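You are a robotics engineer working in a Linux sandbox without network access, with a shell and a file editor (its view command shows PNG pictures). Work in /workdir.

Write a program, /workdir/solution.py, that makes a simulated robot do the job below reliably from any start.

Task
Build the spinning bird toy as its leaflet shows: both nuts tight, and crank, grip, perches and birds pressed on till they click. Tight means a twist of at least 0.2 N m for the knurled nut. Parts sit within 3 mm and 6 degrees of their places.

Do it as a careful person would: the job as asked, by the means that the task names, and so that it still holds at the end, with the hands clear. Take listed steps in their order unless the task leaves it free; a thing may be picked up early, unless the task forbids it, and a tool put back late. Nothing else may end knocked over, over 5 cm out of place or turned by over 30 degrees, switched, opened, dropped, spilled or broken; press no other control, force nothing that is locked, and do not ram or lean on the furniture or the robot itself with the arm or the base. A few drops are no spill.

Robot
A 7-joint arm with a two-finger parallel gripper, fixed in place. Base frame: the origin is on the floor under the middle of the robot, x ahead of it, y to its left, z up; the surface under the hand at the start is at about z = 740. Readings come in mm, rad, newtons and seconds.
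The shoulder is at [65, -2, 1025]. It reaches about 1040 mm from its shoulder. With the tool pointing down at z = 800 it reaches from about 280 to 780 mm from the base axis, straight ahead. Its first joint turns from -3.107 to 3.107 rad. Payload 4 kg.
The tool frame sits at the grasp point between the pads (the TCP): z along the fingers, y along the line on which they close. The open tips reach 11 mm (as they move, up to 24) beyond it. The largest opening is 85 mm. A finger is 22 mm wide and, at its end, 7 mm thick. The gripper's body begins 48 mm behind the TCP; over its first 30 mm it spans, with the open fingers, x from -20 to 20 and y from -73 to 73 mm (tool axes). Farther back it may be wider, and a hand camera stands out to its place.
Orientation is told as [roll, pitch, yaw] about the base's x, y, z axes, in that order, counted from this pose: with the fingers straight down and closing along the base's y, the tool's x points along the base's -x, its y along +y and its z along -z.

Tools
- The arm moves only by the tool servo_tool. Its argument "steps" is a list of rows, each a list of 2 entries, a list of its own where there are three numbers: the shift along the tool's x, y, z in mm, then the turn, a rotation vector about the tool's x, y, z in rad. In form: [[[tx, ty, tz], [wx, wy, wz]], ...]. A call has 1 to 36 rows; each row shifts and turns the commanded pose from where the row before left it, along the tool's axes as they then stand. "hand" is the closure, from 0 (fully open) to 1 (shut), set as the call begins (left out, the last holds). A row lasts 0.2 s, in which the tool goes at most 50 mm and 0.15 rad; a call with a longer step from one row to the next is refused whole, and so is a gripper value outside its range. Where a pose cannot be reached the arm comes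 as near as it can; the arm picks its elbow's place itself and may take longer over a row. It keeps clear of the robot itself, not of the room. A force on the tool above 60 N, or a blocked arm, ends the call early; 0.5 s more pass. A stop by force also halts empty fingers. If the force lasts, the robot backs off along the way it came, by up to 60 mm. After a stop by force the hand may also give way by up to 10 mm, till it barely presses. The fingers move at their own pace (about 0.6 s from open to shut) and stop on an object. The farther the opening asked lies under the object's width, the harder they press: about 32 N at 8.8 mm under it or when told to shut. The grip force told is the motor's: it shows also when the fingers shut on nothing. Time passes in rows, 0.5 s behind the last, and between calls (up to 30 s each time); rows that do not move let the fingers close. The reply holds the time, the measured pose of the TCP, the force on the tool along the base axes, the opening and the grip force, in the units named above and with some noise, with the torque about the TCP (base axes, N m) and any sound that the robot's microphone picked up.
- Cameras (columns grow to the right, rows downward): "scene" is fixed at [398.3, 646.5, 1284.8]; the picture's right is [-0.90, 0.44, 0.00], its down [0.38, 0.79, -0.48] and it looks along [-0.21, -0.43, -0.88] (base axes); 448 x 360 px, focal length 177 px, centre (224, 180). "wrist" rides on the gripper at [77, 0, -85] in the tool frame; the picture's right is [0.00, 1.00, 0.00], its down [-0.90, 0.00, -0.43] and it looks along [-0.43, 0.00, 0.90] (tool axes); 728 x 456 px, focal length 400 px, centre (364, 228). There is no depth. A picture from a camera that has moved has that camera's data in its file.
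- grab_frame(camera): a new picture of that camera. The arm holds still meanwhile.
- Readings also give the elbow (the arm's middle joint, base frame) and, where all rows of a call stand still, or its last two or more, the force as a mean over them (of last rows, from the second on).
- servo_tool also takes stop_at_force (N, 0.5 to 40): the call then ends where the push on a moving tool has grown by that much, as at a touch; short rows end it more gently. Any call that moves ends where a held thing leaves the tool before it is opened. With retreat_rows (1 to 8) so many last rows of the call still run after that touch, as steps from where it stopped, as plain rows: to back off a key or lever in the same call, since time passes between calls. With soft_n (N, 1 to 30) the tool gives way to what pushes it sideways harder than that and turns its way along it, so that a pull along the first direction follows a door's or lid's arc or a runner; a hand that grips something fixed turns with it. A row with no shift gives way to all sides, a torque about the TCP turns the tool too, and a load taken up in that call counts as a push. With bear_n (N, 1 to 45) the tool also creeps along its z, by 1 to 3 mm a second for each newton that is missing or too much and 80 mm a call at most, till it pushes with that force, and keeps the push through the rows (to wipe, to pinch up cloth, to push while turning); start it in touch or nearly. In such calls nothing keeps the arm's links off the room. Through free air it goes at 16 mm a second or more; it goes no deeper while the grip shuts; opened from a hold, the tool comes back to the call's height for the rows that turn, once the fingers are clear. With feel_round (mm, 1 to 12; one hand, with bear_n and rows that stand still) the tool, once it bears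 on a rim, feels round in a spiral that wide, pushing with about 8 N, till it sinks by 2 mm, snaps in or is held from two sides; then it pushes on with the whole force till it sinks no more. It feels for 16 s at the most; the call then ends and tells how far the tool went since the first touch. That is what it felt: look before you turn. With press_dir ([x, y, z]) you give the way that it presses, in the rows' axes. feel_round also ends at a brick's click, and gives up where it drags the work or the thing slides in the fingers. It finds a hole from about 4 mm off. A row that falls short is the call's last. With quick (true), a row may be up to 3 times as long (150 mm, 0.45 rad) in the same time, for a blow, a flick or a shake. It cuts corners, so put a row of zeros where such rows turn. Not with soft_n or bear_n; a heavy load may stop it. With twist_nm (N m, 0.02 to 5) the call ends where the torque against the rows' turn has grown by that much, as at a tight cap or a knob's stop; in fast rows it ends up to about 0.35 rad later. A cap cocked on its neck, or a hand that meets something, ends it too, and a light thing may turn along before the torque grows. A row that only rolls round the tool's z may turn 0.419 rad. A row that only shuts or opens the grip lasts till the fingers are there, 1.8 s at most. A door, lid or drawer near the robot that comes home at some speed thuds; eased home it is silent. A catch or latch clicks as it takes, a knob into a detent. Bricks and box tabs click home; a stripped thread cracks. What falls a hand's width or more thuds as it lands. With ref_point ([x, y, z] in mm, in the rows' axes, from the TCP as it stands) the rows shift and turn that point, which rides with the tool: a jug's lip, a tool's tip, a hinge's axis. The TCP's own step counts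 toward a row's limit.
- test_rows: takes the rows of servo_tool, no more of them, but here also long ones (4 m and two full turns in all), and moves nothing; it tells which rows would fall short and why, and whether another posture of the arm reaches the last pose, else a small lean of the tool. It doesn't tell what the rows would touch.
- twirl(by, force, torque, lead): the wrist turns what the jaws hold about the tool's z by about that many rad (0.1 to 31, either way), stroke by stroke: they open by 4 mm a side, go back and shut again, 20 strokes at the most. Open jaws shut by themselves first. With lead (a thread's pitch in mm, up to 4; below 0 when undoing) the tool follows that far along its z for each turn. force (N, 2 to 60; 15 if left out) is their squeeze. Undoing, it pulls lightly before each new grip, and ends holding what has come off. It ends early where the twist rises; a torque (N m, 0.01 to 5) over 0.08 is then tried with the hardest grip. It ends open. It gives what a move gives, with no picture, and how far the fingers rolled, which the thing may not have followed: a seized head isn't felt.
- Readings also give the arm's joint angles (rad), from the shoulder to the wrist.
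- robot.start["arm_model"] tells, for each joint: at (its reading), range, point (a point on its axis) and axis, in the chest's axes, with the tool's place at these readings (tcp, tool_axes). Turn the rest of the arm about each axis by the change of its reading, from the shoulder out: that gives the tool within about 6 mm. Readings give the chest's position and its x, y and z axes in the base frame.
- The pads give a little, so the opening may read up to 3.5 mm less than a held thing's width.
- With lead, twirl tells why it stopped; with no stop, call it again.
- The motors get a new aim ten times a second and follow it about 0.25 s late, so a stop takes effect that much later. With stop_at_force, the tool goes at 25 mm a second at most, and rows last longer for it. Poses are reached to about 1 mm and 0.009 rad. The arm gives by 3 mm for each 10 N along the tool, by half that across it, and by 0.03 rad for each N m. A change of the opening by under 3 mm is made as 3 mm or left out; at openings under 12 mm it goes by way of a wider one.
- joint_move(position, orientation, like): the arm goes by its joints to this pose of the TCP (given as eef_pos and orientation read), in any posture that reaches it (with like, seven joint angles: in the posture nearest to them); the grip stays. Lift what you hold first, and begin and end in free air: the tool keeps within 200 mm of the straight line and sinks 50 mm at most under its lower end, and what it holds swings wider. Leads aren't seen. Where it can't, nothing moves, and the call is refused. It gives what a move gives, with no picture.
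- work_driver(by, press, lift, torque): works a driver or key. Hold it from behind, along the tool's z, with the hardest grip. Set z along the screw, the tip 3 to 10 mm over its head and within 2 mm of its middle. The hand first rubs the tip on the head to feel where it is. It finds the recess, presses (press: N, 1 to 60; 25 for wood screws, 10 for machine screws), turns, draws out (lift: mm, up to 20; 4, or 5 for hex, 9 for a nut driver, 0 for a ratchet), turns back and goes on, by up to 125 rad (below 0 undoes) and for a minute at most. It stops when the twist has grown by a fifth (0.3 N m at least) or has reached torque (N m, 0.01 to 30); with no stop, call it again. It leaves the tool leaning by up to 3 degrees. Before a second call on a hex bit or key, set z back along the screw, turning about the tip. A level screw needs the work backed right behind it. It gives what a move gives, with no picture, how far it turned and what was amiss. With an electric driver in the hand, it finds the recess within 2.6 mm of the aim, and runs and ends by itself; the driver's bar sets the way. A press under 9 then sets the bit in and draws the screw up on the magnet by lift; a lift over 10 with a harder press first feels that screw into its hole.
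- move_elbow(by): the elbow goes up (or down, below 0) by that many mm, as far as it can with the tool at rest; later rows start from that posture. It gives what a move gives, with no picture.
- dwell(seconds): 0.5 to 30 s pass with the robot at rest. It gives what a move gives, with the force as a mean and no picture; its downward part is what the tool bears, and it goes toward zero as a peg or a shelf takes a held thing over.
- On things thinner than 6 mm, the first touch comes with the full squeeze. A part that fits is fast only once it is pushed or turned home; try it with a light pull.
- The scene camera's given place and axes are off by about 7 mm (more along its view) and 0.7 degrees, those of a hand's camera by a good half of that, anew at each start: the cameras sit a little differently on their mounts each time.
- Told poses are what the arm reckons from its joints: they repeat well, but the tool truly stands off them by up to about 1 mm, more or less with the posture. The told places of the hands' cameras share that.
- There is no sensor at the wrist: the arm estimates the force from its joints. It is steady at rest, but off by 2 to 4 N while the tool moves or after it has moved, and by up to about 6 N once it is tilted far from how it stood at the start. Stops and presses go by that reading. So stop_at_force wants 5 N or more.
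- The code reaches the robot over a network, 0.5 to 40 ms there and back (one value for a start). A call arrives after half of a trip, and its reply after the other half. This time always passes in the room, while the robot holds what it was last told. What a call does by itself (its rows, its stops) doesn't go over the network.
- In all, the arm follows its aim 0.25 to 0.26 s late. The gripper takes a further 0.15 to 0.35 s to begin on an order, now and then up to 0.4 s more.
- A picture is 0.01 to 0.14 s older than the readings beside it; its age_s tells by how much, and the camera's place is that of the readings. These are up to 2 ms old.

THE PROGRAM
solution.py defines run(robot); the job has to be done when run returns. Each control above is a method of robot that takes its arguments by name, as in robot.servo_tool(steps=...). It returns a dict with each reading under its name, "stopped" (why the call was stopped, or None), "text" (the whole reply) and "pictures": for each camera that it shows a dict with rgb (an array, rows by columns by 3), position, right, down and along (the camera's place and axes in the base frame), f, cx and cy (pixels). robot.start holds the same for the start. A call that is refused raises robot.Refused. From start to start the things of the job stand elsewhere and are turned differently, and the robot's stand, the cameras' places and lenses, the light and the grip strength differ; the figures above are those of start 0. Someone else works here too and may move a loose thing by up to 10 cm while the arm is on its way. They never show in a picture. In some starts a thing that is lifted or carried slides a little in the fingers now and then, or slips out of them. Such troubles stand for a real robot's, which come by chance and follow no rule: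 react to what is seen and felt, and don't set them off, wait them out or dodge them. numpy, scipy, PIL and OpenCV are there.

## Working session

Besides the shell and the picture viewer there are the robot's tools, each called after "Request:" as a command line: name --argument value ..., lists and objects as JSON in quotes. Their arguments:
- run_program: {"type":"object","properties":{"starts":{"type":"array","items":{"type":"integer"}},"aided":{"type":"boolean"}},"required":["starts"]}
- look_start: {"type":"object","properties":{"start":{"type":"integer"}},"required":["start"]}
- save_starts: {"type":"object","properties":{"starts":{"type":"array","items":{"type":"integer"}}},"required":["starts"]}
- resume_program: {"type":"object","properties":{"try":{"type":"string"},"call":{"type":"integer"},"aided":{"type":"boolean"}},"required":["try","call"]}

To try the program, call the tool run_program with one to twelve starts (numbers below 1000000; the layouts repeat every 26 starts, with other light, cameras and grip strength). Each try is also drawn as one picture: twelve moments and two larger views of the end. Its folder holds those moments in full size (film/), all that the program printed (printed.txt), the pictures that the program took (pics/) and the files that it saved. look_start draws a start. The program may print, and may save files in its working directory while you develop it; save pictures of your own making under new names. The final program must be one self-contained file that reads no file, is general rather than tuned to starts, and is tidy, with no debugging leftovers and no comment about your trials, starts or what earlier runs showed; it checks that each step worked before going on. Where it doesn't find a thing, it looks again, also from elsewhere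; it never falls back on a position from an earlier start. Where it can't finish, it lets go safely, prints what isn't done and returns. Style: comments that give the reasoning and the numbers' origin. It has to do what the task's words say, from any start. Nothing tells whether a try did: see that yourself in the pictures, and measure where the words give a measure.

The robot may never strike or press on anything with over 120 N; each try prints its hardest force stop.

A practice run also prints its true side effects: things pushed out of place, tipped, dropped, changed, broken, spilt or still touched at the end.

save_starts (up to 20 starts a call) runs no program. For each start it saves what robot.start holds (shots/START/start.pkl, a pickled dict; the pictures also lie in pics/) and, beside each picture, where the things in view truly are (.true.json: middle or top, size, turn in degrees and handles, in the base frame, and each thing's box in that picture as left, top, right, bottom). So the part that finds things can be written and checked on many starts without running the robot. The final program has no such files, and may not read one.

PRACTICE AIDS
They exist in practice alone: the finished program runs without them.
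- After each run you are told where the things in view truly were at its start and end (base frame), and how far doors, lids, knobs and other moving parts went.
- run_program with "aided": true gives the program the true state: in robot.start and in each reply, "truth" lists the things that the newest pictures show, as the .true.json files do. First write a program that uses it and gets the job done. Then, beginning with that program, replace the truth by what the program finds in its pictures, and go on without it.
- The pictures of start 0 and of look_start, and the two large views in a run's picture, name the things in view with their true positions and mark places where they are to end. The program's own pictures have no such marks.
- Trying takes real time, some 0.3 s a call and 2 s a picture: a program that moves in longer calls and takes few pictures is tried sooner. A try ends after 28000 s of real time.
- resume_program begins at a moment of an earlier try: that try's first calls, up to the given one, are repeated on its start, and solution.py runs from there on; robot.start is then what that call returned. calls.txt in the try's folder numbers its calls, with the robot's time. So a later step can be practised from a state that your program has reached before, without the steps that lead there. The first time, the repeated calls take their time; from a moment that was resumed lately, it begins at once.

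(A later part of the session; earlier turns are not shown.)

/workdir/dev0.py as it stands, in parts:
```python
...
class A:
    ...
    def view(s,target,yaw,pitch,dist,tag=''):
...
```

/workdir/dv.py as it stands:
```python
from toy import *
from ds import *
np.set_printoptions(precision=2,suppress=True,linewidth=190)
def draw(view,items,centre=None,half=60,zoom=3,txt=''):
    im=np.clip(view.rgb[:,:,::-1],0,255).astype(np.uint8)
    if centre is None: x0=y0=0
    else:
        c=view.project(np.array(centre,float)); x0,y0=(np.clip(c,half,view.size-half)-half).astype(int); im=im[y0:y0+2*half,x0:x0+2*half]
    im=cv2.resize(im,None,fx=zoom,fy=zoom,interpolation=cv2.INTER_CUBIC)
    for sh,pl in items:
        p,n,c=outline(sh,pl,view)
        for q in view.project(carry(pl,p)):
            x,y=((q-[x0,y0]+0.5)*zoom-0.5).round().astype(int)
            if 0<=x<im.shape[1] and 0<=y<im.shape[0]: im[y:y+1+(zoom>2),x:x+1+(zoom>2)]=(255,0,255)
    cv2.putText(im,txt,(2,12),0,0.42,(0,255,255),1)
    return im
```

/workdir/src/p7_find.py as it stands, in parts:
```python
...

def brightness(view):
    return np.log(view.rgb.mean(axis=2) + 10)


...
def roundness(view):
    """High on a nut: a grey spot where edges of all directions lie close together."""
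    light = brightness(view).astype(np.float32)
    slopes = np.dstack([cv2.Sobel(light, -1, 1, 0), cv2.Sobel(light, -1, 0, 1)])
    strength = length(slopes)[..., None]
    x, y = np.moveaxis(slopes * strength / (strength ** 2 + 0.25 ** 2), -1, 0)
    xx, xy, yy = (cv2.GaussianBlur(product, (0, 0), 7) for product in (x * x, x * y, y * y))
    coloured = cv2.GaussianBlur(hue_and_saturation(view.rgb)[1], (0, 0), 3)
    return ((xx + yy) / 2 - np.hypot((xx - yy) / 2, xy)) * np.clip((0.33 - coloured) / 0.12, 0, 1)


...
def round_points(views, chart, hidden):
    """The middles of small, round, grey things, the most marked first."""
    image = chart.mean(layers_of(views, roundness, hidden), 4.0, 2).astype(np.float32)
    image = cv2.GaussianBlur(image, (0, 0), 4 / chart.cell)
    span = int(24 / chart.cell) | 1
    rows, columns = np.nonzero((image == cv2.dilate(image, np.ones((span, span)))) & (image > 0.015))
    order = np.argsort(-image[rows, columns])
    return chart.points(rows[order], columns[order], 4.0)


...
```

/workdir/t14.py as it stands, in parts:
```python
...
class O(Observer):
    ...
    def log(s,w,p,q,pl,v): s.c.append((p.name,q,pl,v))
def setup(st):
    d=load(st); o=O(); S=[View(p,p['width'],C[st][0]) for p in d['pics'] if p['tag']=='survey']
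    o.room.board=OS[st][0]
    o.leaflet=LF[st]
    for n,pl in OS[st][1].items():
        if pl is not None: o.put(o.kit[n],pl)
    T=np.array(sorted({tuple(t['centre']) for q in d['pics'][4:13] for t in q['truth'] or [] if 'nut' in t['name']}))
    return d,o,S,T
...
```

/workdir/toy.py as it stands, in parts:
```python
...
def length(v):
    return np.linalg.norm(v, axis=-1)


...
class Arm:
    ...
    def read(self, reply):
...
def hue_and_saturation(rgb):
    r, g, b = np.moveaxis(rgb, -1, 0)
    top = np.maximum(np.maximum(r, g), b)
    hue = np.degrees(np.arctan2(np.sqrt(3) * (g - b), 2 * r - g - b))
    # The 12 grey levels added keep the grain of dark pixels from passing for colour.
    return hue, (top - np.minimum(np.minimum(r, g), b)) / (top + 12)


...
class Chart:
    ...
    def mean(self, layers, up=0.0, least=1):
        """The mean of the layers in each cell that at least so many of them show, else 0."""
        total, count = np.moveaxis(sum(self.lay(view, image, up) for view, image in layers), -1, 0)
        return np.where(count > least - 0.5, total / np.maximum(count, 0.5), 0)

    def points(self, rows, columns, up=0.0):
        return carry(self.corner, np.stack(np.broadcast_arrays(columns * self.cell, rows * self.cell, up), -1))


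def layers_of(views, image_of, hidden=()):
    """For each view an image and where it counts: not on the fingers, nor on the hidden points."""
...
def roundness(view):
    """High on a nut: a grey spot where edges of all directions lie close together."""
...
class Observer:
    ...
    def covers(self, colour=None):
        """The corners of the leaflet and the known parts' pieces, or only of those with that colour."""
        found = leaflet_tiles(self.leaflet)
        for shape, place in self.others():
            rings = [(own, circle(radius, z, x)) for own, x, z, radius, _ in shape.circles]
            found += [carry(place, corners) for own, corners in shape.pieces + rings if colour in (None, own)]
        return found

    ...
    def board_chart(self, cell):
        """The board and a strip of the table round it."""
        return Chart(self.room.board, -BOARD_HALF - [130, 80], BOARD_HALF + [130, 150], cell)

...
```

View /workdir/v/s.png

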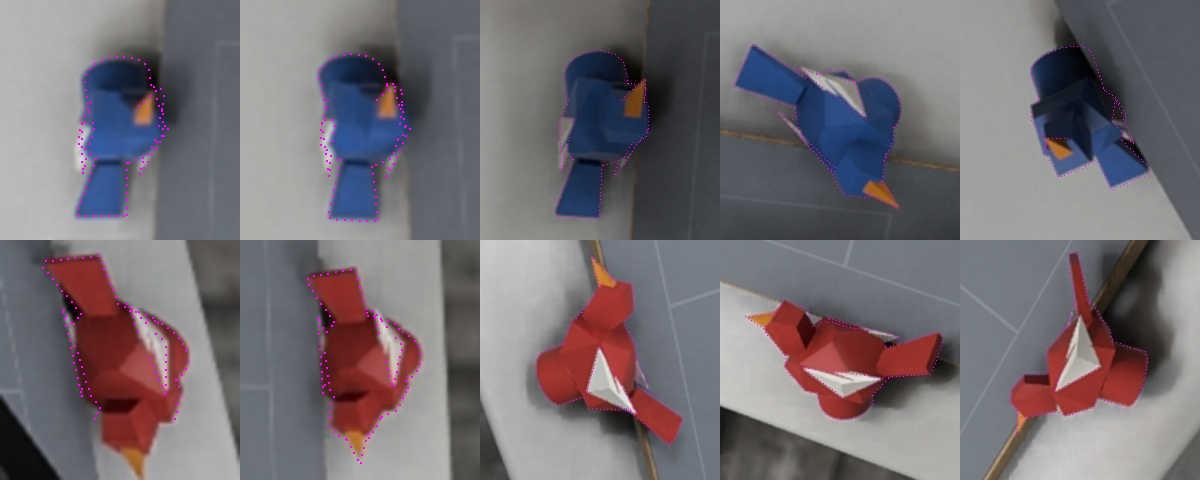

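View /workdir/v/s0.png

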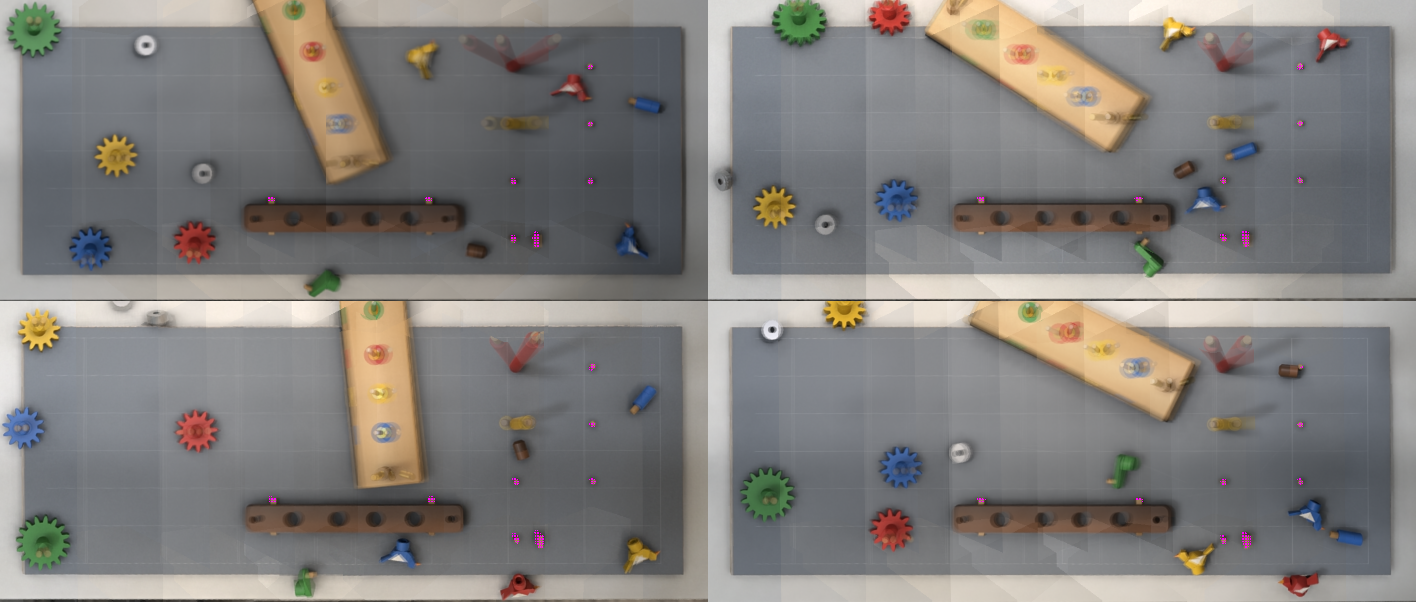

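```bash
cd /workdir && cat > t17.py <<'EOF'
from t14 import *
for st in SETS:
    d,o,S,T=setup(st); ch=o.board_chart(4.0); out=[]
    for f,g in ((lambda x:x,lambda x:x),(lambda x:np.log(np.maximum(x,0)+0.004),lambda x:np.exp(x)*(x<0))):
        image=g(ch.mean(layers_of(S,lambda v:f(roundness(v)),o.covers()),4.0,2)).astype(np.float32)
        image=cv2.GaussianBlur(image,(0,0),1); r,c=np.nonzero((image==cv2.dilate(image,np.ones((7,7))))&(image>0.005)); k=np.argsort(-image[r,c])[:5]
        M=ch.points(r[k],c[k],4.0)
        out.append(' '.join(f"{image[r[j],c[j]]*100:.1f}{'*' if length((T-m)[:,:2]).min()<15 else ''}" for j,m in zip(k,M)))
    print(st,' | '.join(out))
EOF
python3 t17.py
```

```text
009_start100 16.0* 15.7* 11.1 10.6 10.5 | 16.3* 16.0* 11.2 10.9 10.3
010_start104 17.5* 15.5 14.6* 11.8 11.8 | 17.6* 15.8 14.9* 12.0 11.9
010_start106 15.0* 11.6* 10.8 10.5 10.4 | 14.9* 12.0* 10.8 10.3 10.2
010_start112 15.0* 14.8* 13.3 11.9 11.8 | 15.2* 15.1* 13.5 12.1 11.7
010_start118 20.8* 15.1* 13.3 13.1 12.9 | 20.9* 15.5* 13.1 13.0 12.9
010_start121 17.2 15.4* 15.3* 12.0 11.9 | 17.1 15.6* 15.6* 12.1 11.8
010_start123 14.6* 14.3* 12.5 12.0 11.4 | 14.9* 14.6* 12.7 11.9 11.4
010_start128 14.4* 14.1* 13.9 12.6 12.6 | 14.7* 14.4* 14.1 12.7 12.4
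010_start116 16.2* 15.8* 14.0 13.2 12.7 | 16.5* 16.1* 14.2 13.3 13.0
```

```bash
cd /workdir && cat > t17.py <<'EOF'
from t14 import *
def rnd(view,off,sg,th,big):
    light = cv2.GaussianBlur(np.log(view.rgb.mean(axis=2)+off).astype(np.float32),(0,0),sg)
    slopes = np.dstack([cv2.Sobel(light, -1, 1, 0), cv2.Sobel(light, -1, 0, 1)])
    strength = length(slopes)[..., None]
    x, y = np.moveaxis(slopes * strength / (strength ** 2 + th ** 2), -1, 0)
    xx, xy, yy = (cv2.GaussianBlur(product, (0, 0), big) for product in (x * x, x * y, y * y))
    coloured = cv2.GaussianBlur(hue_and_saturation(view.rgb)[1], (0, 0), 3)
    return ((xx + yy) / 2 - np.hypot((xx - yy) / 2, xy)) * np.clip((0.33 - coloured) / 0.12, 0, 1)
for st in SETS:
    d,o,S,T=setup(st); ch=o.board_chart(4.0); out=[]
    for a in ((60,0.8,0.25,7),(60,0.8,0.15,7),(100,1.0,0.2,8)):
        image=ch.mean(layers_of(S,lambda v:rnd(v,*a),o.covers()),4.0,2).astype(np.float32)
        image=cv2.GaussianBlur(image,(0,0),1); r,c=np.nonzero((image==cv2.dilate(image,np.ones((7,7))))&(image>0.001)); k=np.argsort(-image[r,c])[:4]
        M=ch.points(r[k],c[k],4.0)
        out.append(' '.join(f"{image[r[j],c[j]]*100:.1f}{'*' if length((T-m)[:,:2]).min()<15 else ''}" for j,m in zip(k,M)))
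    print(st,' | '.join(out))
EOF
python3 t17.py
```

```text
009_start100 15.6* 14.0* 6.3 5.9 | 18.9* 17.7* 10.0 9.9 | 16.4* 14.1* 5.6 5.5
010_start104 13.8* 11.1* 7.2 7.2 | 16.8* 16.4* 12.1 11.4 | 13.9* 10.4* 7.8 6.4
010_start106 10.7* 10.6* 7.1 7.0 | 16.4* 13.8* 10.3 10.0 | 10.6* 10.3* 6.7 6.3
010_start112 15.0* 14.6* 8.1 8.0 | 17.9* 17.9* 13.7 11.4 | 15.6* 15.4* 7.3 7.3
010_start118 15.1* 14.0* 7.1 7.0 | 20.7* 18.2* 12.3 11.8 | 16.2* 12.8* 6.4 6.3
010_start121 15.7* 14.5* 11.1 6.8 | 18.5* 17.9* 16.1 10.9 | 16.8* 14.8* 10.3 6.2
010_start123 15.1* 12.3* 7.1 6.9 | 17.9* 16.2* 12.1 11.5 | 16.2* 12.4* 6.6 6.4
010_start128 12.9* 9.7* 7.2 7.2 | 16.4* 15.9* 11.4 11.3 | 12.8* 10.1* 6.7 6.4
010_start116 15.9* 15.0* 6.7 6.7 | 18.9* 18.5* 10.6 10.6 | 16.9* 15.5* 5.9 5.9
```

```bash
cd /workdir && python3 - <<'EOF'
s=open('src/p7_find.py').read()
s=s.replace('''    light = brightness(view).astype(np.float32)
    slopes''','''    light = cv2.GaussianBlur(brightness(view, 80), (0, 0), 0.9)    # dark, grainy spots count less
    slopes''').replace("strength ** 2 + 0.25 ** 2","strength ** 2 + 0.22 ** 2").replace("(0, 0), 7) for product","(0, 0), 7.5) for product").replace("& (image > 0.015))","& (image > 0.04))")
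s=s.replace('''def brightness(view):
    return np.log(view.rgb.mean(axis=2) + 10)''','''def brightness(view, black=10):
    return np.log(view.rgb.mean(axis=2) + black)''')
open('src/p7_find.py','w').write(s)
EOF
cat old_p8_job.py; cat exp/dev.py exp/e1.py pv.py
```

```text
# ----------------------------------------------------------------------------------------------
# The job
# ----------------------------------------------------------------------------------------------

GOOD_FIT = 0.5       # right fits lay 0.65 to 0.9 of the outline on edges, wrong ones under 0.4


class Builder:
    def __init__(self, robot):
        self.robot, self.arm, self.room, self.kit = robot, Arm(robot), Room(), make_kit()
        self.base = self.kit["base"]
        self.mount_error = np.eye(4)
        self.part = self.hold = self.held = None     # what is in the hand, how, and its pose there

    def log(self, *words):
        pass

    # -- knowing where things are

    def put(self, part, place):
        part.pose = place
        self.room.clouds[part.name] = carry(place, part.shape.skin()[0])

    def others(self, *without):
        return [(part.shape, part.pose) for part in self.kit.values()
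                if part.pose is not None and part not in without]

    def snap(self):
        self.frame = self.robot.grab_frame(camera="wrist")
        return View(self.frame["pictures"]["wrist"], self.arm.width, self.mount_error)

    def travel(self, goal, width=None):
        """Goes to the goal through free air. Returns False if there is no way."""
        arm = self.arm
        load = None if self.part is None else carry(self.held, self.part.shape.skin(5.0)[0])
        points = self.room.obstacles([self.part.name] if self.part else [])
        for poses in ways(self.room, arm.aim, goal, max(arm.width, width or 0), points, load, arm.joints[6]):
            if arm.reaches(poses):
                arm.go(poses, width=width, rest=1)
                return True
        return False

    def look(self, target, distance, wish):
        """A view of the target from where wish, given the directions to the camera, is least."""
        tools, backs = viewpoints(target, distance)
        strains = strain(tools)
        costs = (wish(backs, tools) + 3 * strains ** 2 + 1e3 * (strains > 0.9)
                 + length(tools[:, :3, 3] - self.arm.aim[:3, 3]) / 300
                 + 0.3 * np.abs(last_joint(tools) - self.arm.joints[6]))
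        points = self.room.obstacles()
        around = points[np.abs(length(points - target) - distance / 2 - 20) < distance / 2 - 20] - target
        tries = 0
        for index in np.argsort(costs):
            if costs[index] > 500 or tries == 8:
                break
            along = around @ backs[index]
            if (np.any((along > 0) & (length(around) ** 2 - along ** 2 < 12 ** 2))
                    or min(self.room.clearance(tools[index], OPEN, points)) < 12):
                continue
            tries += 1
            if self.travel(tools[index], OPEN):
                return self.snap()
        return None

    def look_round(self, target, distance, count=2, slant=0.4):
        """Views of the target from directions at least 40 degrees apart, where that can be."""
        views = []
        for _ in range(count):
            def wish(backs, _):
                return 3 * np.abs(angle_between(backs, Z) - slant) + sum(
                    8 * np.maximum(0.7 - angle_between(backs, view.eye - target), 0) for view in views)
            view = self.look(target, distance, wish) or self.look(target, distance + 70, wish)
            views += [view] if view else []
        if not views:
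            raise Trouble("there is no place to look from")
        return views

    def guesses(self, part, middle, views):
        if part.kind == "nut":
            return [pose(middle - axes @ part.shape.middle, axes) for axes in
                    [np.eye(3)] + [rot(level(a) * 0.75) for a in np.arange(8) * TURN / 8]]
        found = rough_poses(part.shape, middle, views)
        if part.kind == "gear":
            found += [place @ turned(Z * np.pi / part.symmetry) for place in found]
        return found

    def measure(self, part):
        """Looks at a loose part from two sides. Returns whether it is where it was thought to be."""
        views = self.look_round(part.middle(), max(150, 110 + 1.1 * part.shape.radius))
        others = self.others(part)
        place, quality = fit(part.shape, part.pose, views, others=others)
        if quality < 0.7 and part.kind not in ("base", "bridge"):
            fits = [fit(part.shape, guess, views, others=others)
                    for guess in self.guesses(part, part.middle(), views)]
            place, quality = max(fits + [(place, quality)], key=lambda found: found[1])
        self.log("measure", part, quality, place, views)
        if quality > GOOD_FIT:
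            self.put(part, self.settled(part, place))
        return quality > GOOD_FIT

    def settled(self, part, place):
        """The pose, set right by the knowledge that a loose part rests on what is under it."""
        if part.kind == "base":
            return place
        up = place[2, :3]
        rests = [Z, -Z, *part.rests] + [unit(up * [1, 1, 0])] * (part.symmetry == ROUND)
        rest = min(rests, key=lambda rest: angle_between(rest, up))
        # Outlines give the tilt to 2 degrees; that of the short, dark grip only to 10.
        if angle_between(rest, up) < rad(14 if part.kind == "grip" else 3.5):
            middle = pose(part.shape.middle)
            place = place @ middle @ turned(swing(rest, up)) @ inv(middle)
        points = carry(place, part.shape.skin()[0])
        sunk = (self.room.floor(points, -3) - points[:, 2]).max()
        return moved(place, Z * sunk) if -1.5 < sunk < 3 else place

    def inspect(self, part, seat):
        """Looks at a part that has been put on. Returns its height above its seat, or None."""
        views = self.look_round(carry(seat, part.shape.middle), max(150, 110 + 0.9 * part.shape.radius),
                                slant=0.75)
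        others = self.others(part)
        fits = [fit(part.shape, moved(seat, Z * up), views, (6, 4, 2), others,
                    (seat, seat, [0.5, 0.5, 5, 0.005, 0.005, 1])) for up in (0, 4, 8)]
        place, quality = max(fits, key=lambda found: found[1])
        self.log("inspect", part, quality, place, views)
        if quality < 0.4:
            return None
        self.put(part, place)
        return (inv(seat) @ place)[2, 3]

    def calibrate(self):
        """Views of the base with the wrist spun all round give the camera's true seat."""
        views = []
        for joint, slant, distance in ((0, 0.1, 260), (-1.4, 0.7, 200), (-2.4, 0.3, 200), (-2.4, 0.8, 230),
                                       (0, 0.8, 200), (1.4, 0.7, 200), (2.4, 0.3, 170), (2.4, 0.8, 230)):
            view = self.look(self.base.pose[:3, 3], distance, lambda backs, tools: 4 * np.abs(
                angle_between(backs, Z) - slant) + 3 * np.abs(last_joint(tools) - joint))
            views += [view] if view else []
        self.mount_error, place, quality = calibrate(BASE, self.base.pose, views)
        self.log("calibrate", self.base, quality, place, views)
        self.put(self.base, place)

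    # -- handling

    def seats(self, part):
        """The poses in which the part may be mounted."""
        seat = pose(carry(part.parent.pose, part.seat), self.base.pose[:3, :3])
        if part.kind == "gear" and part.name != "green gear":
            # Where the gear before it shows a tooth, this one must show a gap.
            before = self.kit[list(self.kit)[list(self.kit).index(part.name) - 1]]
            phase = heading((inv(self.base.pose) @ before.pose)[:3, 0]) * before.symmetry
            seat = seat @ turned(Z * (np.pi + (np.pi - phase) / part.symmetry))
        return seat @ spins(part.freedom)

    def grip_part(self, part, option):
        """Takes the part from where it lies."""
        arm, hold = self.arm, option.hold
        part.pose = option.place
        if not self.travel(option.tool @ pose(-Z * APPROACH), option.opening):
            raise Trouble(f"no way to the {part.name}")
        view = self.snap()
        place, quality = fit(part.shape, part.pose, [view], (6, 3, 2), self.others(part),
                             (part.pose, part.pose, [0.4] * 3 + [0.01] * 3))
        self.log("pregrasp", part, quality, place, [view])
        if quality < 0.4:
            raise Trouble(f"the {part.name} is no longer where it was")
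        goal = place @ hold.tool
        arm.go([goal @ pose(-Z * 12)])
        arm.go([goal], stop_at_force=8, touch=True)
        arm.follow([], width=0, rest=1, touch=True)
        self.log("closed", part, arm.width, apart(arm.tool, goal), arm.force)
        if not -4.5 < arm.width - hold.width < 2:
            raise Trouble(f"the fingers missed the {part.name}")
        self.part, self.hold, self.held = part, hold, inv(hold.tool)
        self.check_hold(self.snap())
        arm.go([moved(arm.aim, Z * 22)], step=12, rest=1)
        self.check_hold(self.snap())

    def check_hold(self, view):
        part = self.part
        expected = view.tool @ self.held
        pads = view.tool @ pose(Z * (tip_reach(self.arm.width) - 6))
        place, quality = fit(part.shape, expected, [view], (10, 6, 3, 2), self.others(part),
                             (expected, pads, [0.6, 0.6, 0.6, 0.015, 0.04, 0.015]))
        self.log("hold", part, quality, place, [view])
        if quality < 0.35:
            raise Trouble(f"the {part.name} is not in the fingers as it should be")
        self.held = inv(view.tool) @ place

    def let_go(self, opening):
        self.arm.follow([], width=opening, rest=1, touch=True)
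        self.put(self.part, self.arm.tool @ self.held)
        self.part = None
        self.arm.go([self.arm.aim @ pose(-Z * APPROACH)], step=15)

    def lay_down(self, option):
        arm = self.arm
        if not self.travel(moved(option.place @ inv(self.held), Z * 20)):
            raise Trouble("no way to the free spot")
        self.check_hold(self.snap())
        goal = option.place @ inv(self.held)
        arm.go([moved(goal, Z * 6)])
        arm.follow([goal], step=2, stop_at_force=6, touch=True)
        self.let_go(option.opening)

    def fetch(self, part):
        """Gets the part into a hold in which it can be mounted, laying it down anew if need be."""
        for _ in range(4):
            if not self.measure(part):
                raise Trouble(f"the {part.name} is not where it was")
            ends = {}
            for hold in part.holds:
                found = mounting_options(self.room, part, hold, self.seats(part)) if hold.final else []
                if found:
                    ends[hold] = found[0].cost - hold.cost
            picks = direct_picks(self.room, part, part.same_poses(), ends)
            self.log("plan", part, len(ends), [(o.cost, o.opening, o.tool[:3, 2]) for o in picks])
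            if picks:
                return self.grip_part(part, picks[0])
            plan = staging_plan(self.room, part, ends)
            if plan is None:
                raise Trouble(f"the {part.name} cannot be taken")
            self.grip_part(part, plan[0])
            self.lay_down(plan[1])
        raise Trouble(f"the {part.name} would not lie right")

    def line_up(self, part):
        """Brings the held part just above its pin. Returns the mounting option."""
        hold = copy.copy(self.hold)
        hold.tool = inv(self.held)
        for option in mounting_options(self.room, part, hold, self.seats(part)):
            up = self.base.pose[:3, 2]
            if self.travel(moved(option.tool, up * (part.entry + HOVER))):
                break
        else:
            raise Trouble(f"no way to the {part.name}'s place")
        view = self.snap()
        self.check_hold(view)
        parent = part.parent
        others = self.others(parent, part) + [(part.shape, view.tool @ self.held)]
        place, quality = fit(parent.shape, parent.pose, [view], (6, 3, 2), others,
                             (parent.pose, parent.pose, [0.3, 0.3, 0.1, 0.002, 0.002, 0.01]))
        self.log("parent", parent, quality, place, [view])
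        shift = carry(place, part.seat) - carry(parent.pose, part.seat)
        option.place = moved(option.place, shift)
        option.tool = option.place @ inv(self.held)
        return option
import pickle,time,sys,traceback
np.set_printoptions(precision=2,suppress=True,linewidth=200)
NAMES={'toy base':'base','gear bridge':'bridge','green crank':'crank','crank grip':'grip'}
class Dev(Builder):
    n=0; pics=[]
    def snap(self):
        v=super().snap(); p=dict(self.frame['pictures']['wrist']); p.update(width=self.arm.width,truth=self.frame.get('truth'),tool=self.arm.tool,m=self.mount_error,tag='')
        p['rgb']=cv2.imencode('.png',p['rgb'])[1]; v.index=len(self.pics); self.pics.append(p); return v
    def log(self,what,*w):
        t=f"{self.arm.reply['time']:.0f} {what}"
        if len(w)==4 and isinstance(w[3],list) and w[3] and isinstance(w[3][0],View):
            part,q,place,views=w; ref=views[0].tool@self.held if what=='hold' else part.pose
            d=inv(views[0].tool if what=='hold' else np.eye(4))[:3,:3]
            print(t,part.name,f'q{q:.2f}','at',place[:3,3],'d',d@(place[:3,3]-ref[:3,3]),np.degrees(d@rotvec(place@inv(ref))),f'tilt {np.degrees(np.arccos(place[2,2])):.1f}','pics',[v.index for v in views])
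            for v in views: self.pics[v.index]['tag']+=f'{what} {part.name} {q:.2f};'; self.pics[v.index].setdefault('fits',[]).append((part.name,place))
        elif what=='plan': print(t,w[0].name,w[1],[(round(float(c),1),o,np.round(z,2).tolist()) for c,o,z in w[2][:1]])
        else: print(t,*[x.name if isinstance(x,Part) else np.round(x,2) if isinstance(x,(float,tuple,np.ndarray)) else x for x in w])
    def checkpoint(self,tag):
        self.arm.follow([])
        print('CHECKPOINT',tag,self.arm.reply['time'])
        pickle.dump(dict(time=self.arm.reply['time'],q=self.arm.joints,parts={n:(p.pose,p.mounted) for n,p in self.kit.items()},room=(self.room.board,self.room.clouds),m=self.mount_error,arm=(self.arm.aim,self.arm.doubt,self.arm.bias)),open(f'cp_{tag}.pkl'.replace(' ','_'),'wb'))
    def restore(self):
        import glob
        if self.robot.start['time']<1: return False
        C=[pickle.load(open(f,'rb')) for f in glob.glob('/workdir/runs/*/cp_*.pkl')]
        c=min(C,key=lambda c:abs(c['time']-self.robot.start['time'])*0.01+length(c['q']-self.arm.joints))
        print('restored',c['time'],self.robot.start['time'],length(c['q']-self.arm.joints))
        for n,(pl,m) in c['parts'].items(): self.kit[n].pose,self.kit[n].mounted=pl,m
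        self.room.board,self.room.clouds=c['room']; self.mount_error=c['m']; self.arm.aim,self.arm.doubt,self.arm.bias=c['arm']; self.arm.read(self.robot.start)
        return True
    def measure(self,part):
        if super().measure(part): return True
        self.look(part.middle(),330,lambda b,t:angle_between(b,Z))
        for t in self.frame['truth']:
            if NAMES.get(t['name'],t['name'])==part.name or (part.kind=='nut' and 'nut' in t['name'] and length(t['centre']-part.middle())<110):
                a=rot(Z*rad(t['yaw']))
                if t['tilt']>60: a=a@rot(X*np.pi/2)
                print('REFOUND',t['centre'],part.middle()); self.put(part,pose(np.array(t['centre'])-a@part.shape.middle,a))
        return super().measure(part)
    def save(self): pickle.dump(dict(pics=self.pics),open('pics.pkl','wb'))
    def state(self,tag,goal=None):
        a=self.arm; r=a.reply; self.log(tag,'pos',a.tool[:3,3] if goal is None else a.tool[:3,3]-goal[:3,3],'F',a.force,'T',np.array(r['torque']),'w',a.width,(r['stopped'] or '')[:60],[l for l in r['text'].splitlines() if not l.startswith(('time','eef','orient','ft_','torque','grip_','joint a','elbow','chest','joints allow','stopped in'))])
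    def aided_survey(self):
        arm=self.arm; T={}
        def note(r):
            for t in r.get('truth') or []:
                if 'size' in t: T[t['name']+(str(t['centre']) if 'nut' in t['name'] else '')]=t
        note(self.robot.start)
        azs=rad([70,35,0,-35]) if heading(arm.tool[:3,3])>0.3 else rad([-35,0,35,70])
        for i,az in enumerate(azs):
            g=pose(SHOULDER+level(az)*450+Z*65,tool_axes(np.cross(level(az),Z)*rad(40),az+np.pi))
            if i==0:
                e=Rotation.from_matrix(g[:3,:3]@DOWN).as_euler('xyz')
                arm.call('joint_move',position=g[:3,3].tolist(),orientation=e.tolist(),like=[az,-0.1,0,1.7,0,0.8,0]); arm.follow([g])
            else: self.travel(g)
            v=self.snap(); note(self.frame); B=[] if i==0 else B; B.append(arm.tool[:3,3]-v.tool[:3,3])
        arm.bias=np.mean(B,0); arm.aim=moved(arm.aim,-arm.bias)
        nuts=['first nut','second nut']
        for k,t in T.items():
            c=np.array(t['centre']); a=rot(Z*rad(t['yaw']))
            if 'board' in k: self.room.board=pose([*c[:2],750],a)
            if 'leaflet' in k:
                g=np.mgrid[-210:211:12,-96:97:12,-132:133:12].reshape(3,-1).T; g=g[np.abs(g[:,2]-(g[:,1]+96)*1.43+132-5)<14]
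                self.room.clouds['leaflet']=carry(pose(c,a),g)
            n=nuts.pop(0) if 'nut' in k and nuts else NAMES.get(k,k)
            if n in self.kit:
                p=self.kit[n]
                if t['tilt']>60: a=a@rot(X*np.pi/2)
                self.put(p,pose(c-a@p.shape.middle,a))
        if self.room.board is None:
            t=T['gear bridge']; a=rot(Z*rad(t['yaw'])); print('no board'); self.room.board=pose([*(np.array(t['centre'])+a@[0,85,0])[:2],750],a)
        print('missing',[n for n,p in self.kit.items() if p.pose is None])
def run(robot):
    b=Dev(robot); arm=b.arm
    real=sys.stdout; sys.stdout=open('log.txt','w')
    try:
        if not b.restore(): b.aided_survey(); b.calibrate()
        for n,p in list(b.kit.items())[1:]:
            if p.mounted or p.kind=='nut': continue
            b.checkpoint(n)
            try: b.fetch(p)
            except Trouble as e:
                print('TROUBLE',e)
                if b.part or p.kind in('gear','bridge'): raise
                if p.kind in('crank','perch'): [setattr(c,'mounted',True) for c in b.kit.values() if c.parent is p]
                continue
            o=b.line_up(p); up=b.base.pose[:3,2]
            arm.go([moved(o.tool,up*(p.entry+2))],rest=1); b.state('above',o.tool); print('   lean',o.tool[:3,2],'miss',arm.miss*[1,1,1,1e3,1e3,1e3])
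            arm.follow([moved(o.tool,-up*1.5)],step=3,stop_at_force=7,touch=True); b.state('down',o.tool); b.snap()
            if p.kind=='nut':
                for k in range(5):
                    z=arm.tool[2,3]
                    arm.call('twirl',by=31,lead=1.25,torque=0.25,force=15); b.state('twirl',o.tool); b.snap()
                    if 'mean force' in arm.reply['text']: print(arm.reply['text'].splitlines()[-3:])
                    if z-arm.tool[2,3]<0.8: break
            elif p.kind not in('gear','bridge'):
                z=o.tool[:3,2]; give=0.15*up+0.15*z*(z@up)
                start=arm.aim; c=arm.clicks
                for f in (10,20,30,40,50,60):
                    ok=arm.follow([moved(start,-give*f)],step=1.5,touch=True); b.state(f'press{f}',o.tool)
                    if arm.clicks>c or not ok: break
                b.snap()
                arm.follow([pose(arm.tool[:3,3],arm.aim[:3,:3])],touch=True); b.state('eased',o.tool)
            b.let_go(o.opening); b.put(p,o.place); b.inspect(p,o.place); p.mounted=True; print('   REL',p.pose[:3,3]-o.place[:3,3],np.degrees(rotvec(inv(o.place)@p.pose)))
    except Exception: traceback.print_exc(file=sys.stdout)
    b.save(); sys.stdout.flush(); sys.stdout=real
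# python3 pv.py RUN idx,idx [half zoom cols] : pictures of a dev run with fits overlaid
from dv import *
import sys
kit=make_kit(); d=load(sys.argv[1]); a=sys.argv[3:]+[None]*3
half=int(a[0] or 0); zoom=float(a[1] or 1); ims=[]
for i in map(int,sys.argv[2].split(',')):
    p=d['pics'][i]; v=View(p,p['width'],p['m']); items=[(kit[n].shape,pl) for n,pl in p.get('fits',[])]
    c=carry(items[0][1],items[0][0].middle) if items else carry(v.tool,[0,0,20])
    if 'F' in sys.argv: items=items+[(v.fingers,v.tool)]; v.blocked=lambda r,*a:np.zeros(len(r),bool)
    ims.append(draw(v,items,c if half else None,half,int(zoom),f"{i} {p['tag']}"))
sheet(ims,'v/s.png',int(a[2] or 2))
```

```bash
cd /workdir && ls runs | tail -12; grep -E "down|press|eased|above|lean|REL|CHECK" runs/015_start128/log.txt | cut -c1-170 | sed -n 22,75p; grep -E "twirl|down" runs/014_start104/log.txt | tail -8 | cut -c1-330
```

```text
011_start104
011_start118
012_start104
013_start104
013_start118
014_start104
014_start118
014_start128
015_start104
015_start116
015_start118
015_start128
193 above pos [-0.19 -0.25 23.33] F [0.7 2.3 0.5] T [-0.36  0.    0.17] w 33.9  []
   lean [ 0.09  0.39 -0.91] miss [-0.12 -0.21  0.33  0.18  0.03 -1.6 ]
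195 down pos [ 0.51 -0.35 -0.07] F [0.3 1.  2.7] T [ 0.   -0.01  0.19] w 33.9  []
   REL [ 0.66 -0.2   0.09] [ 0.08 -0.04 -0.1 ]
CHECKPOINT crank 203.9
252 above pos [-0.02  0.15 12.66] F [-0.5 -0.6 -0.9] T [-0.1  -0.04  0.3 ] w 44.0  []
   lean [ 0.24 -0.76 -0.6 ] miss [0.02 0.17 0.66 2.92 0.09 0.64]
254 down pos [ 0.18 -0.75  2.36] F [-1.4 -1.3  2.5] T [-0.11 -0.16  0.35] w 44.0 stopped in row 5: the force on the tool changed by as much a []
255 press10 pos [ 0.18 -0.55  1.66] F [-2.8 -0.2  4.6] T [-0.28 -0.25  0.48] w 44.0  []
256 press20 pos [ 0.58 -0.75  0.56] F [-2.   0.3  6. ] T [-0.43 -0.08  0.27] w 44.0  ['heard: snap']
257 press30 pos [ 0.68 -0.25  0.06] F [-2.7  0.9  8.4] T [-0.39 -0.06  0.27] w 44.0  []
258 press40 pos [ 0.78 -0.05 -0.04] F [-3.3  2.6 13.4] T [-0.48 -0.05  0.25] w 44.0  []
259 press50 pos [ 1.08 -0.15 -0.44] F [-5.   4.7 17.6] T [-0.52 -0.03  0.23] w 44.0  []
260 press60 pos [ 1.08 -0.65 -1.14] F [-5.7  5.5 21.1] T [-0.42  0.06  0.22] w 44.0  []
260 eased pos [ 0.88 -0.65 -1.04] F [-1.8 -1.3  3.4] T [-0.14 -0.18  0.39] w 44.0  []
   REL [ 0.08 -0.01 -0.28] [-0.01 -0.05 -0.6 ]
CHECKPOINT grip 269.5
295 above pos [ 0.33 -0.18 11.92] F [-1.   0.1 -0.6] T [0.01 0.11 0.26] w 15.7  []
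   lean [-0.32 -0.62 -0.72] miss [ 0.37 -0.16 -0.08 -5.6  -2.13 -1.88]
297 down pos [ 1.23 -0.18 10.52] F [-0.9  1.   0.5] T [-0.06  0.08  0.22] w 15.7 stopped in row 4: the force on the tool changed by as much a []
298 press10 pos [ 1.03 -0.18 10.52] F [0.1 1.9 4.5] T [-0.13  0.03  0.26] w 15.7  []
298 press20 pos [ 1.93 -0.78 10.32] F [-1.2  0.8  7.7] T [ 0.   -0.14  0.39] w 15.7  []
299 press30 pos [ 2.03 -0.98 10.32] F [-1.1  2.4 10.9] T [-0.11 -0.15  0.41] w 15.7  []
300 press40 pos [ 2.13 -1.18 10.22] F [-1.   3.3 14.2] T [-0.13 -0.14  0.4 ] w 15.7  []
301 press50 pos [ 2.33 -1.18 10.12] F [-1.7  3.8 17.4] T [-0.15 -0.07  0.39] w 15.7  []
302 press60 pos [ 2.13 -1.68  9.72] F [-1.1  3.9 21.2] T [-0.08 -0.05  0.33] w 15.7  []
303 eased pos [ 1.13 -1.58 10.22] F [0.  0.2 0.6] T [-0.16  0.15  0.12] w 15.7  []
   REL [0. 0. 0.] [0. 0. 0.]
CHECKPOINT blue perch 311.9
345 above pos [-0.07 -0.73 12.69] F [-1.3 -1.4  0.9] T [ 0.12 -0.22  0.27] w 14.3  []
   lean [ 0.04 -0.85 -0.52] miss [-0.03 -0.71  0.69 -0.74 -4.   -1.44]
346 down pos [ 0.13 -0.63  7.79] F [-0.7 -0.6 -2.1] T [-0.27 -0.07  0.17] w 14.3 stopped in row 4: the force on the tool changed by as much a []
347 press10 pos [-0.57 -1.43  5.69] F [-1.8 -0.7 -0.6] T [-0.11 -0.11  0.44] w 14.3  []
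348 press20 pos [ 0.13 -1.53  4.39] F [-3.2  1.7 -0.8] T [-0.28 -0.23  0.6 ] w 14.3  []
349 press30 pos [ 0.03 -2.03  2.59] F [-1.2  0.9  0.1] T [ 0.03 -0.05  0.36] w 14.3  []
350 press40 pos [-0.17 -2.23  2.09] F [-2.1  1.9  0.7] T [-0.06 -0.1   0.46] w 14.3  []
351 press50 pos [ 0.03 -2.03  1.59] F [-2.6  2.5  3.5] T [-0.06 -0.02  0.38] w 14.3  []
352 press60 pos [-0.07 -2.33  1.39] F [-2.3  2.5  5.8] T [-0.08 -0.05  0.38] w 14.3  []
353 eased pos [-0.67 -2.33  1.49] F [-0.7  1.1 -1.3] T [-0.17 -0.11  0.36] w 14.3  []
   REL [-0.23  0.58  1.2 ] [ 0.03 -0.13 16.06]
CHECKPOINT yellow perch 361.8
381 above pos [ 0.11 -0.12 12.93] F [0.1 1.3 0.8] T [-0.16 -0.05  0.21] w 14.8  []
   lean [ 0.01 -0.   -1.  ] miss [ 0.14 -0.1   0.93  1.52 -5.19  2.84]
382 down pos [-0.09 -0.32  1.33] F [ 0.   1.3 -0.4] T [-0.19 -0.08  0.16] w 14.8 stopped in row 5: the force on the tool changed by as much a []
383 press10 pos [ 0.21 -0.32  1.13] F [-1.1  1.3  4.9] T [-0.17 -0.03  0.19] w 14.8  []
384 press20 pos [ 1.51 -0.32  1.13] F [-1.6  0.9 10.2] T [-0.08  0.05  0.16] w 14.8  []
385 press30 pos [ 2.01 -0.52  0.73] F [-2.2 -1.  14.7] T [ 0.11 -0.12  0.18] w 14.8  []
386 press40 pos [ 2.71 -1.02  0.23] F [-3.7 -0.2 17.3] T [ 0.11 -0.32  0.16] w 14.8  []
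387 press50 pos [ 2.71 -0.72 -0.37] F [-2.3  0.8 19.4] T [-0.1  -0.04  0.17] w 14.3  ['heard: snap']
388 press60 pos [ 3.81 -0.82 -1.77] F [-2.9 -0.2 25.7] T [-0.07 -0.15  0.19] w 14.3  []
389 eased pos [ 4.21 -1.12 -1.47] F [-0.7 -0.1  2.4] T [-0.07 -0.24  0.14] w 14.3  []
   REL [-0.13  0.01 -0.15] [ 0.09 -0.01  1.49]
CHECKPOINT red perch 397.1
CHECKPOINT blue bird 407.8
330 twirl pos [-0.53  0.1   2.12] F [-1.6  1.5  1.6] T [-0.22 -0.2   0.06] w 36.4  ['mean force: [-1.81, 1.47, 1.63]', 'fingers rolled: 12.566', 'strokes: 5']
392 twirl pos [0.57 0.8  0.02] F [-0.9  2.4  2.6] T [-0.42 -0.06  0.08] w 36.4 the twist at the wrist rose to the torque asked for ['mean force: [-0.91, 2.42, 2.52]', 'fingers rolled: 9.652', 'strokes: 6', 'stopped: the twist at the wrist rose to the torque asked for']
404 twirl pos [0.77 0.8  0.12] F [-0.3  1.6  0.4] T [-0.37  0.02  0.16] w 36.4 the twist at the wrist rose to the torque asked for ['mean force: [-0.3, 1.79, 0.54]', 'fingers rolled: 0.035', 'strokes: 2', 'stopped: the twist at the wrist rose to the torque asked for']
432 down pos [-0.03  0.    7.75] F [-0.9  1.   0.6] T [-0.13 -0.1   0.11] w 25.2 stopped in row 6: the force on the tool changed by as much a []
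495 twirl pos [ 0.27 -0.1   4.65] F [-1.3  0.9 -0.4] T [-0.3  -0.23  0.14] w 37.6  ['mean force: [-1.39, 1.03, -0.36]', 'fingers rolled: 15.533', 'strokes: 6']
568 twirl pos [ 0.17 -0.2   1.95] F [-2.   1.6  1.4] T [-0.39 -0.21 -0.06] w 37.2  ['mean force: [-2.04, 1.35, 1.43]', 'fingers rolled: 15.708', 'strokes: 6']
616 twirl pos [0.67 0.1  0.45] F [-1.1  0.   1.8] T [-0.05 -0.06 -0.01] w 36.0 the twist at the wrist rose to the torque asked for ['mean force: [-1.16, 0.22, 1.72]', 'fingers rolled: 6.283', 'strokes: 5', 'stopped: the twist at the wrist rose to the torque asked for']
628 twirl pos [0.57 0.   0.35] F [-2.6  1.1  1.9] T [-0.22 -0.43  0.  ] w 36.0 the twist at the wrist rose to the torque asked for ['mean force: [-2.66, 1.11, 2.01]', 'fingers rolled: 0.017', 'strokes: 2', 'stopped: the twist at the wrist rose to the torque asked for']
```

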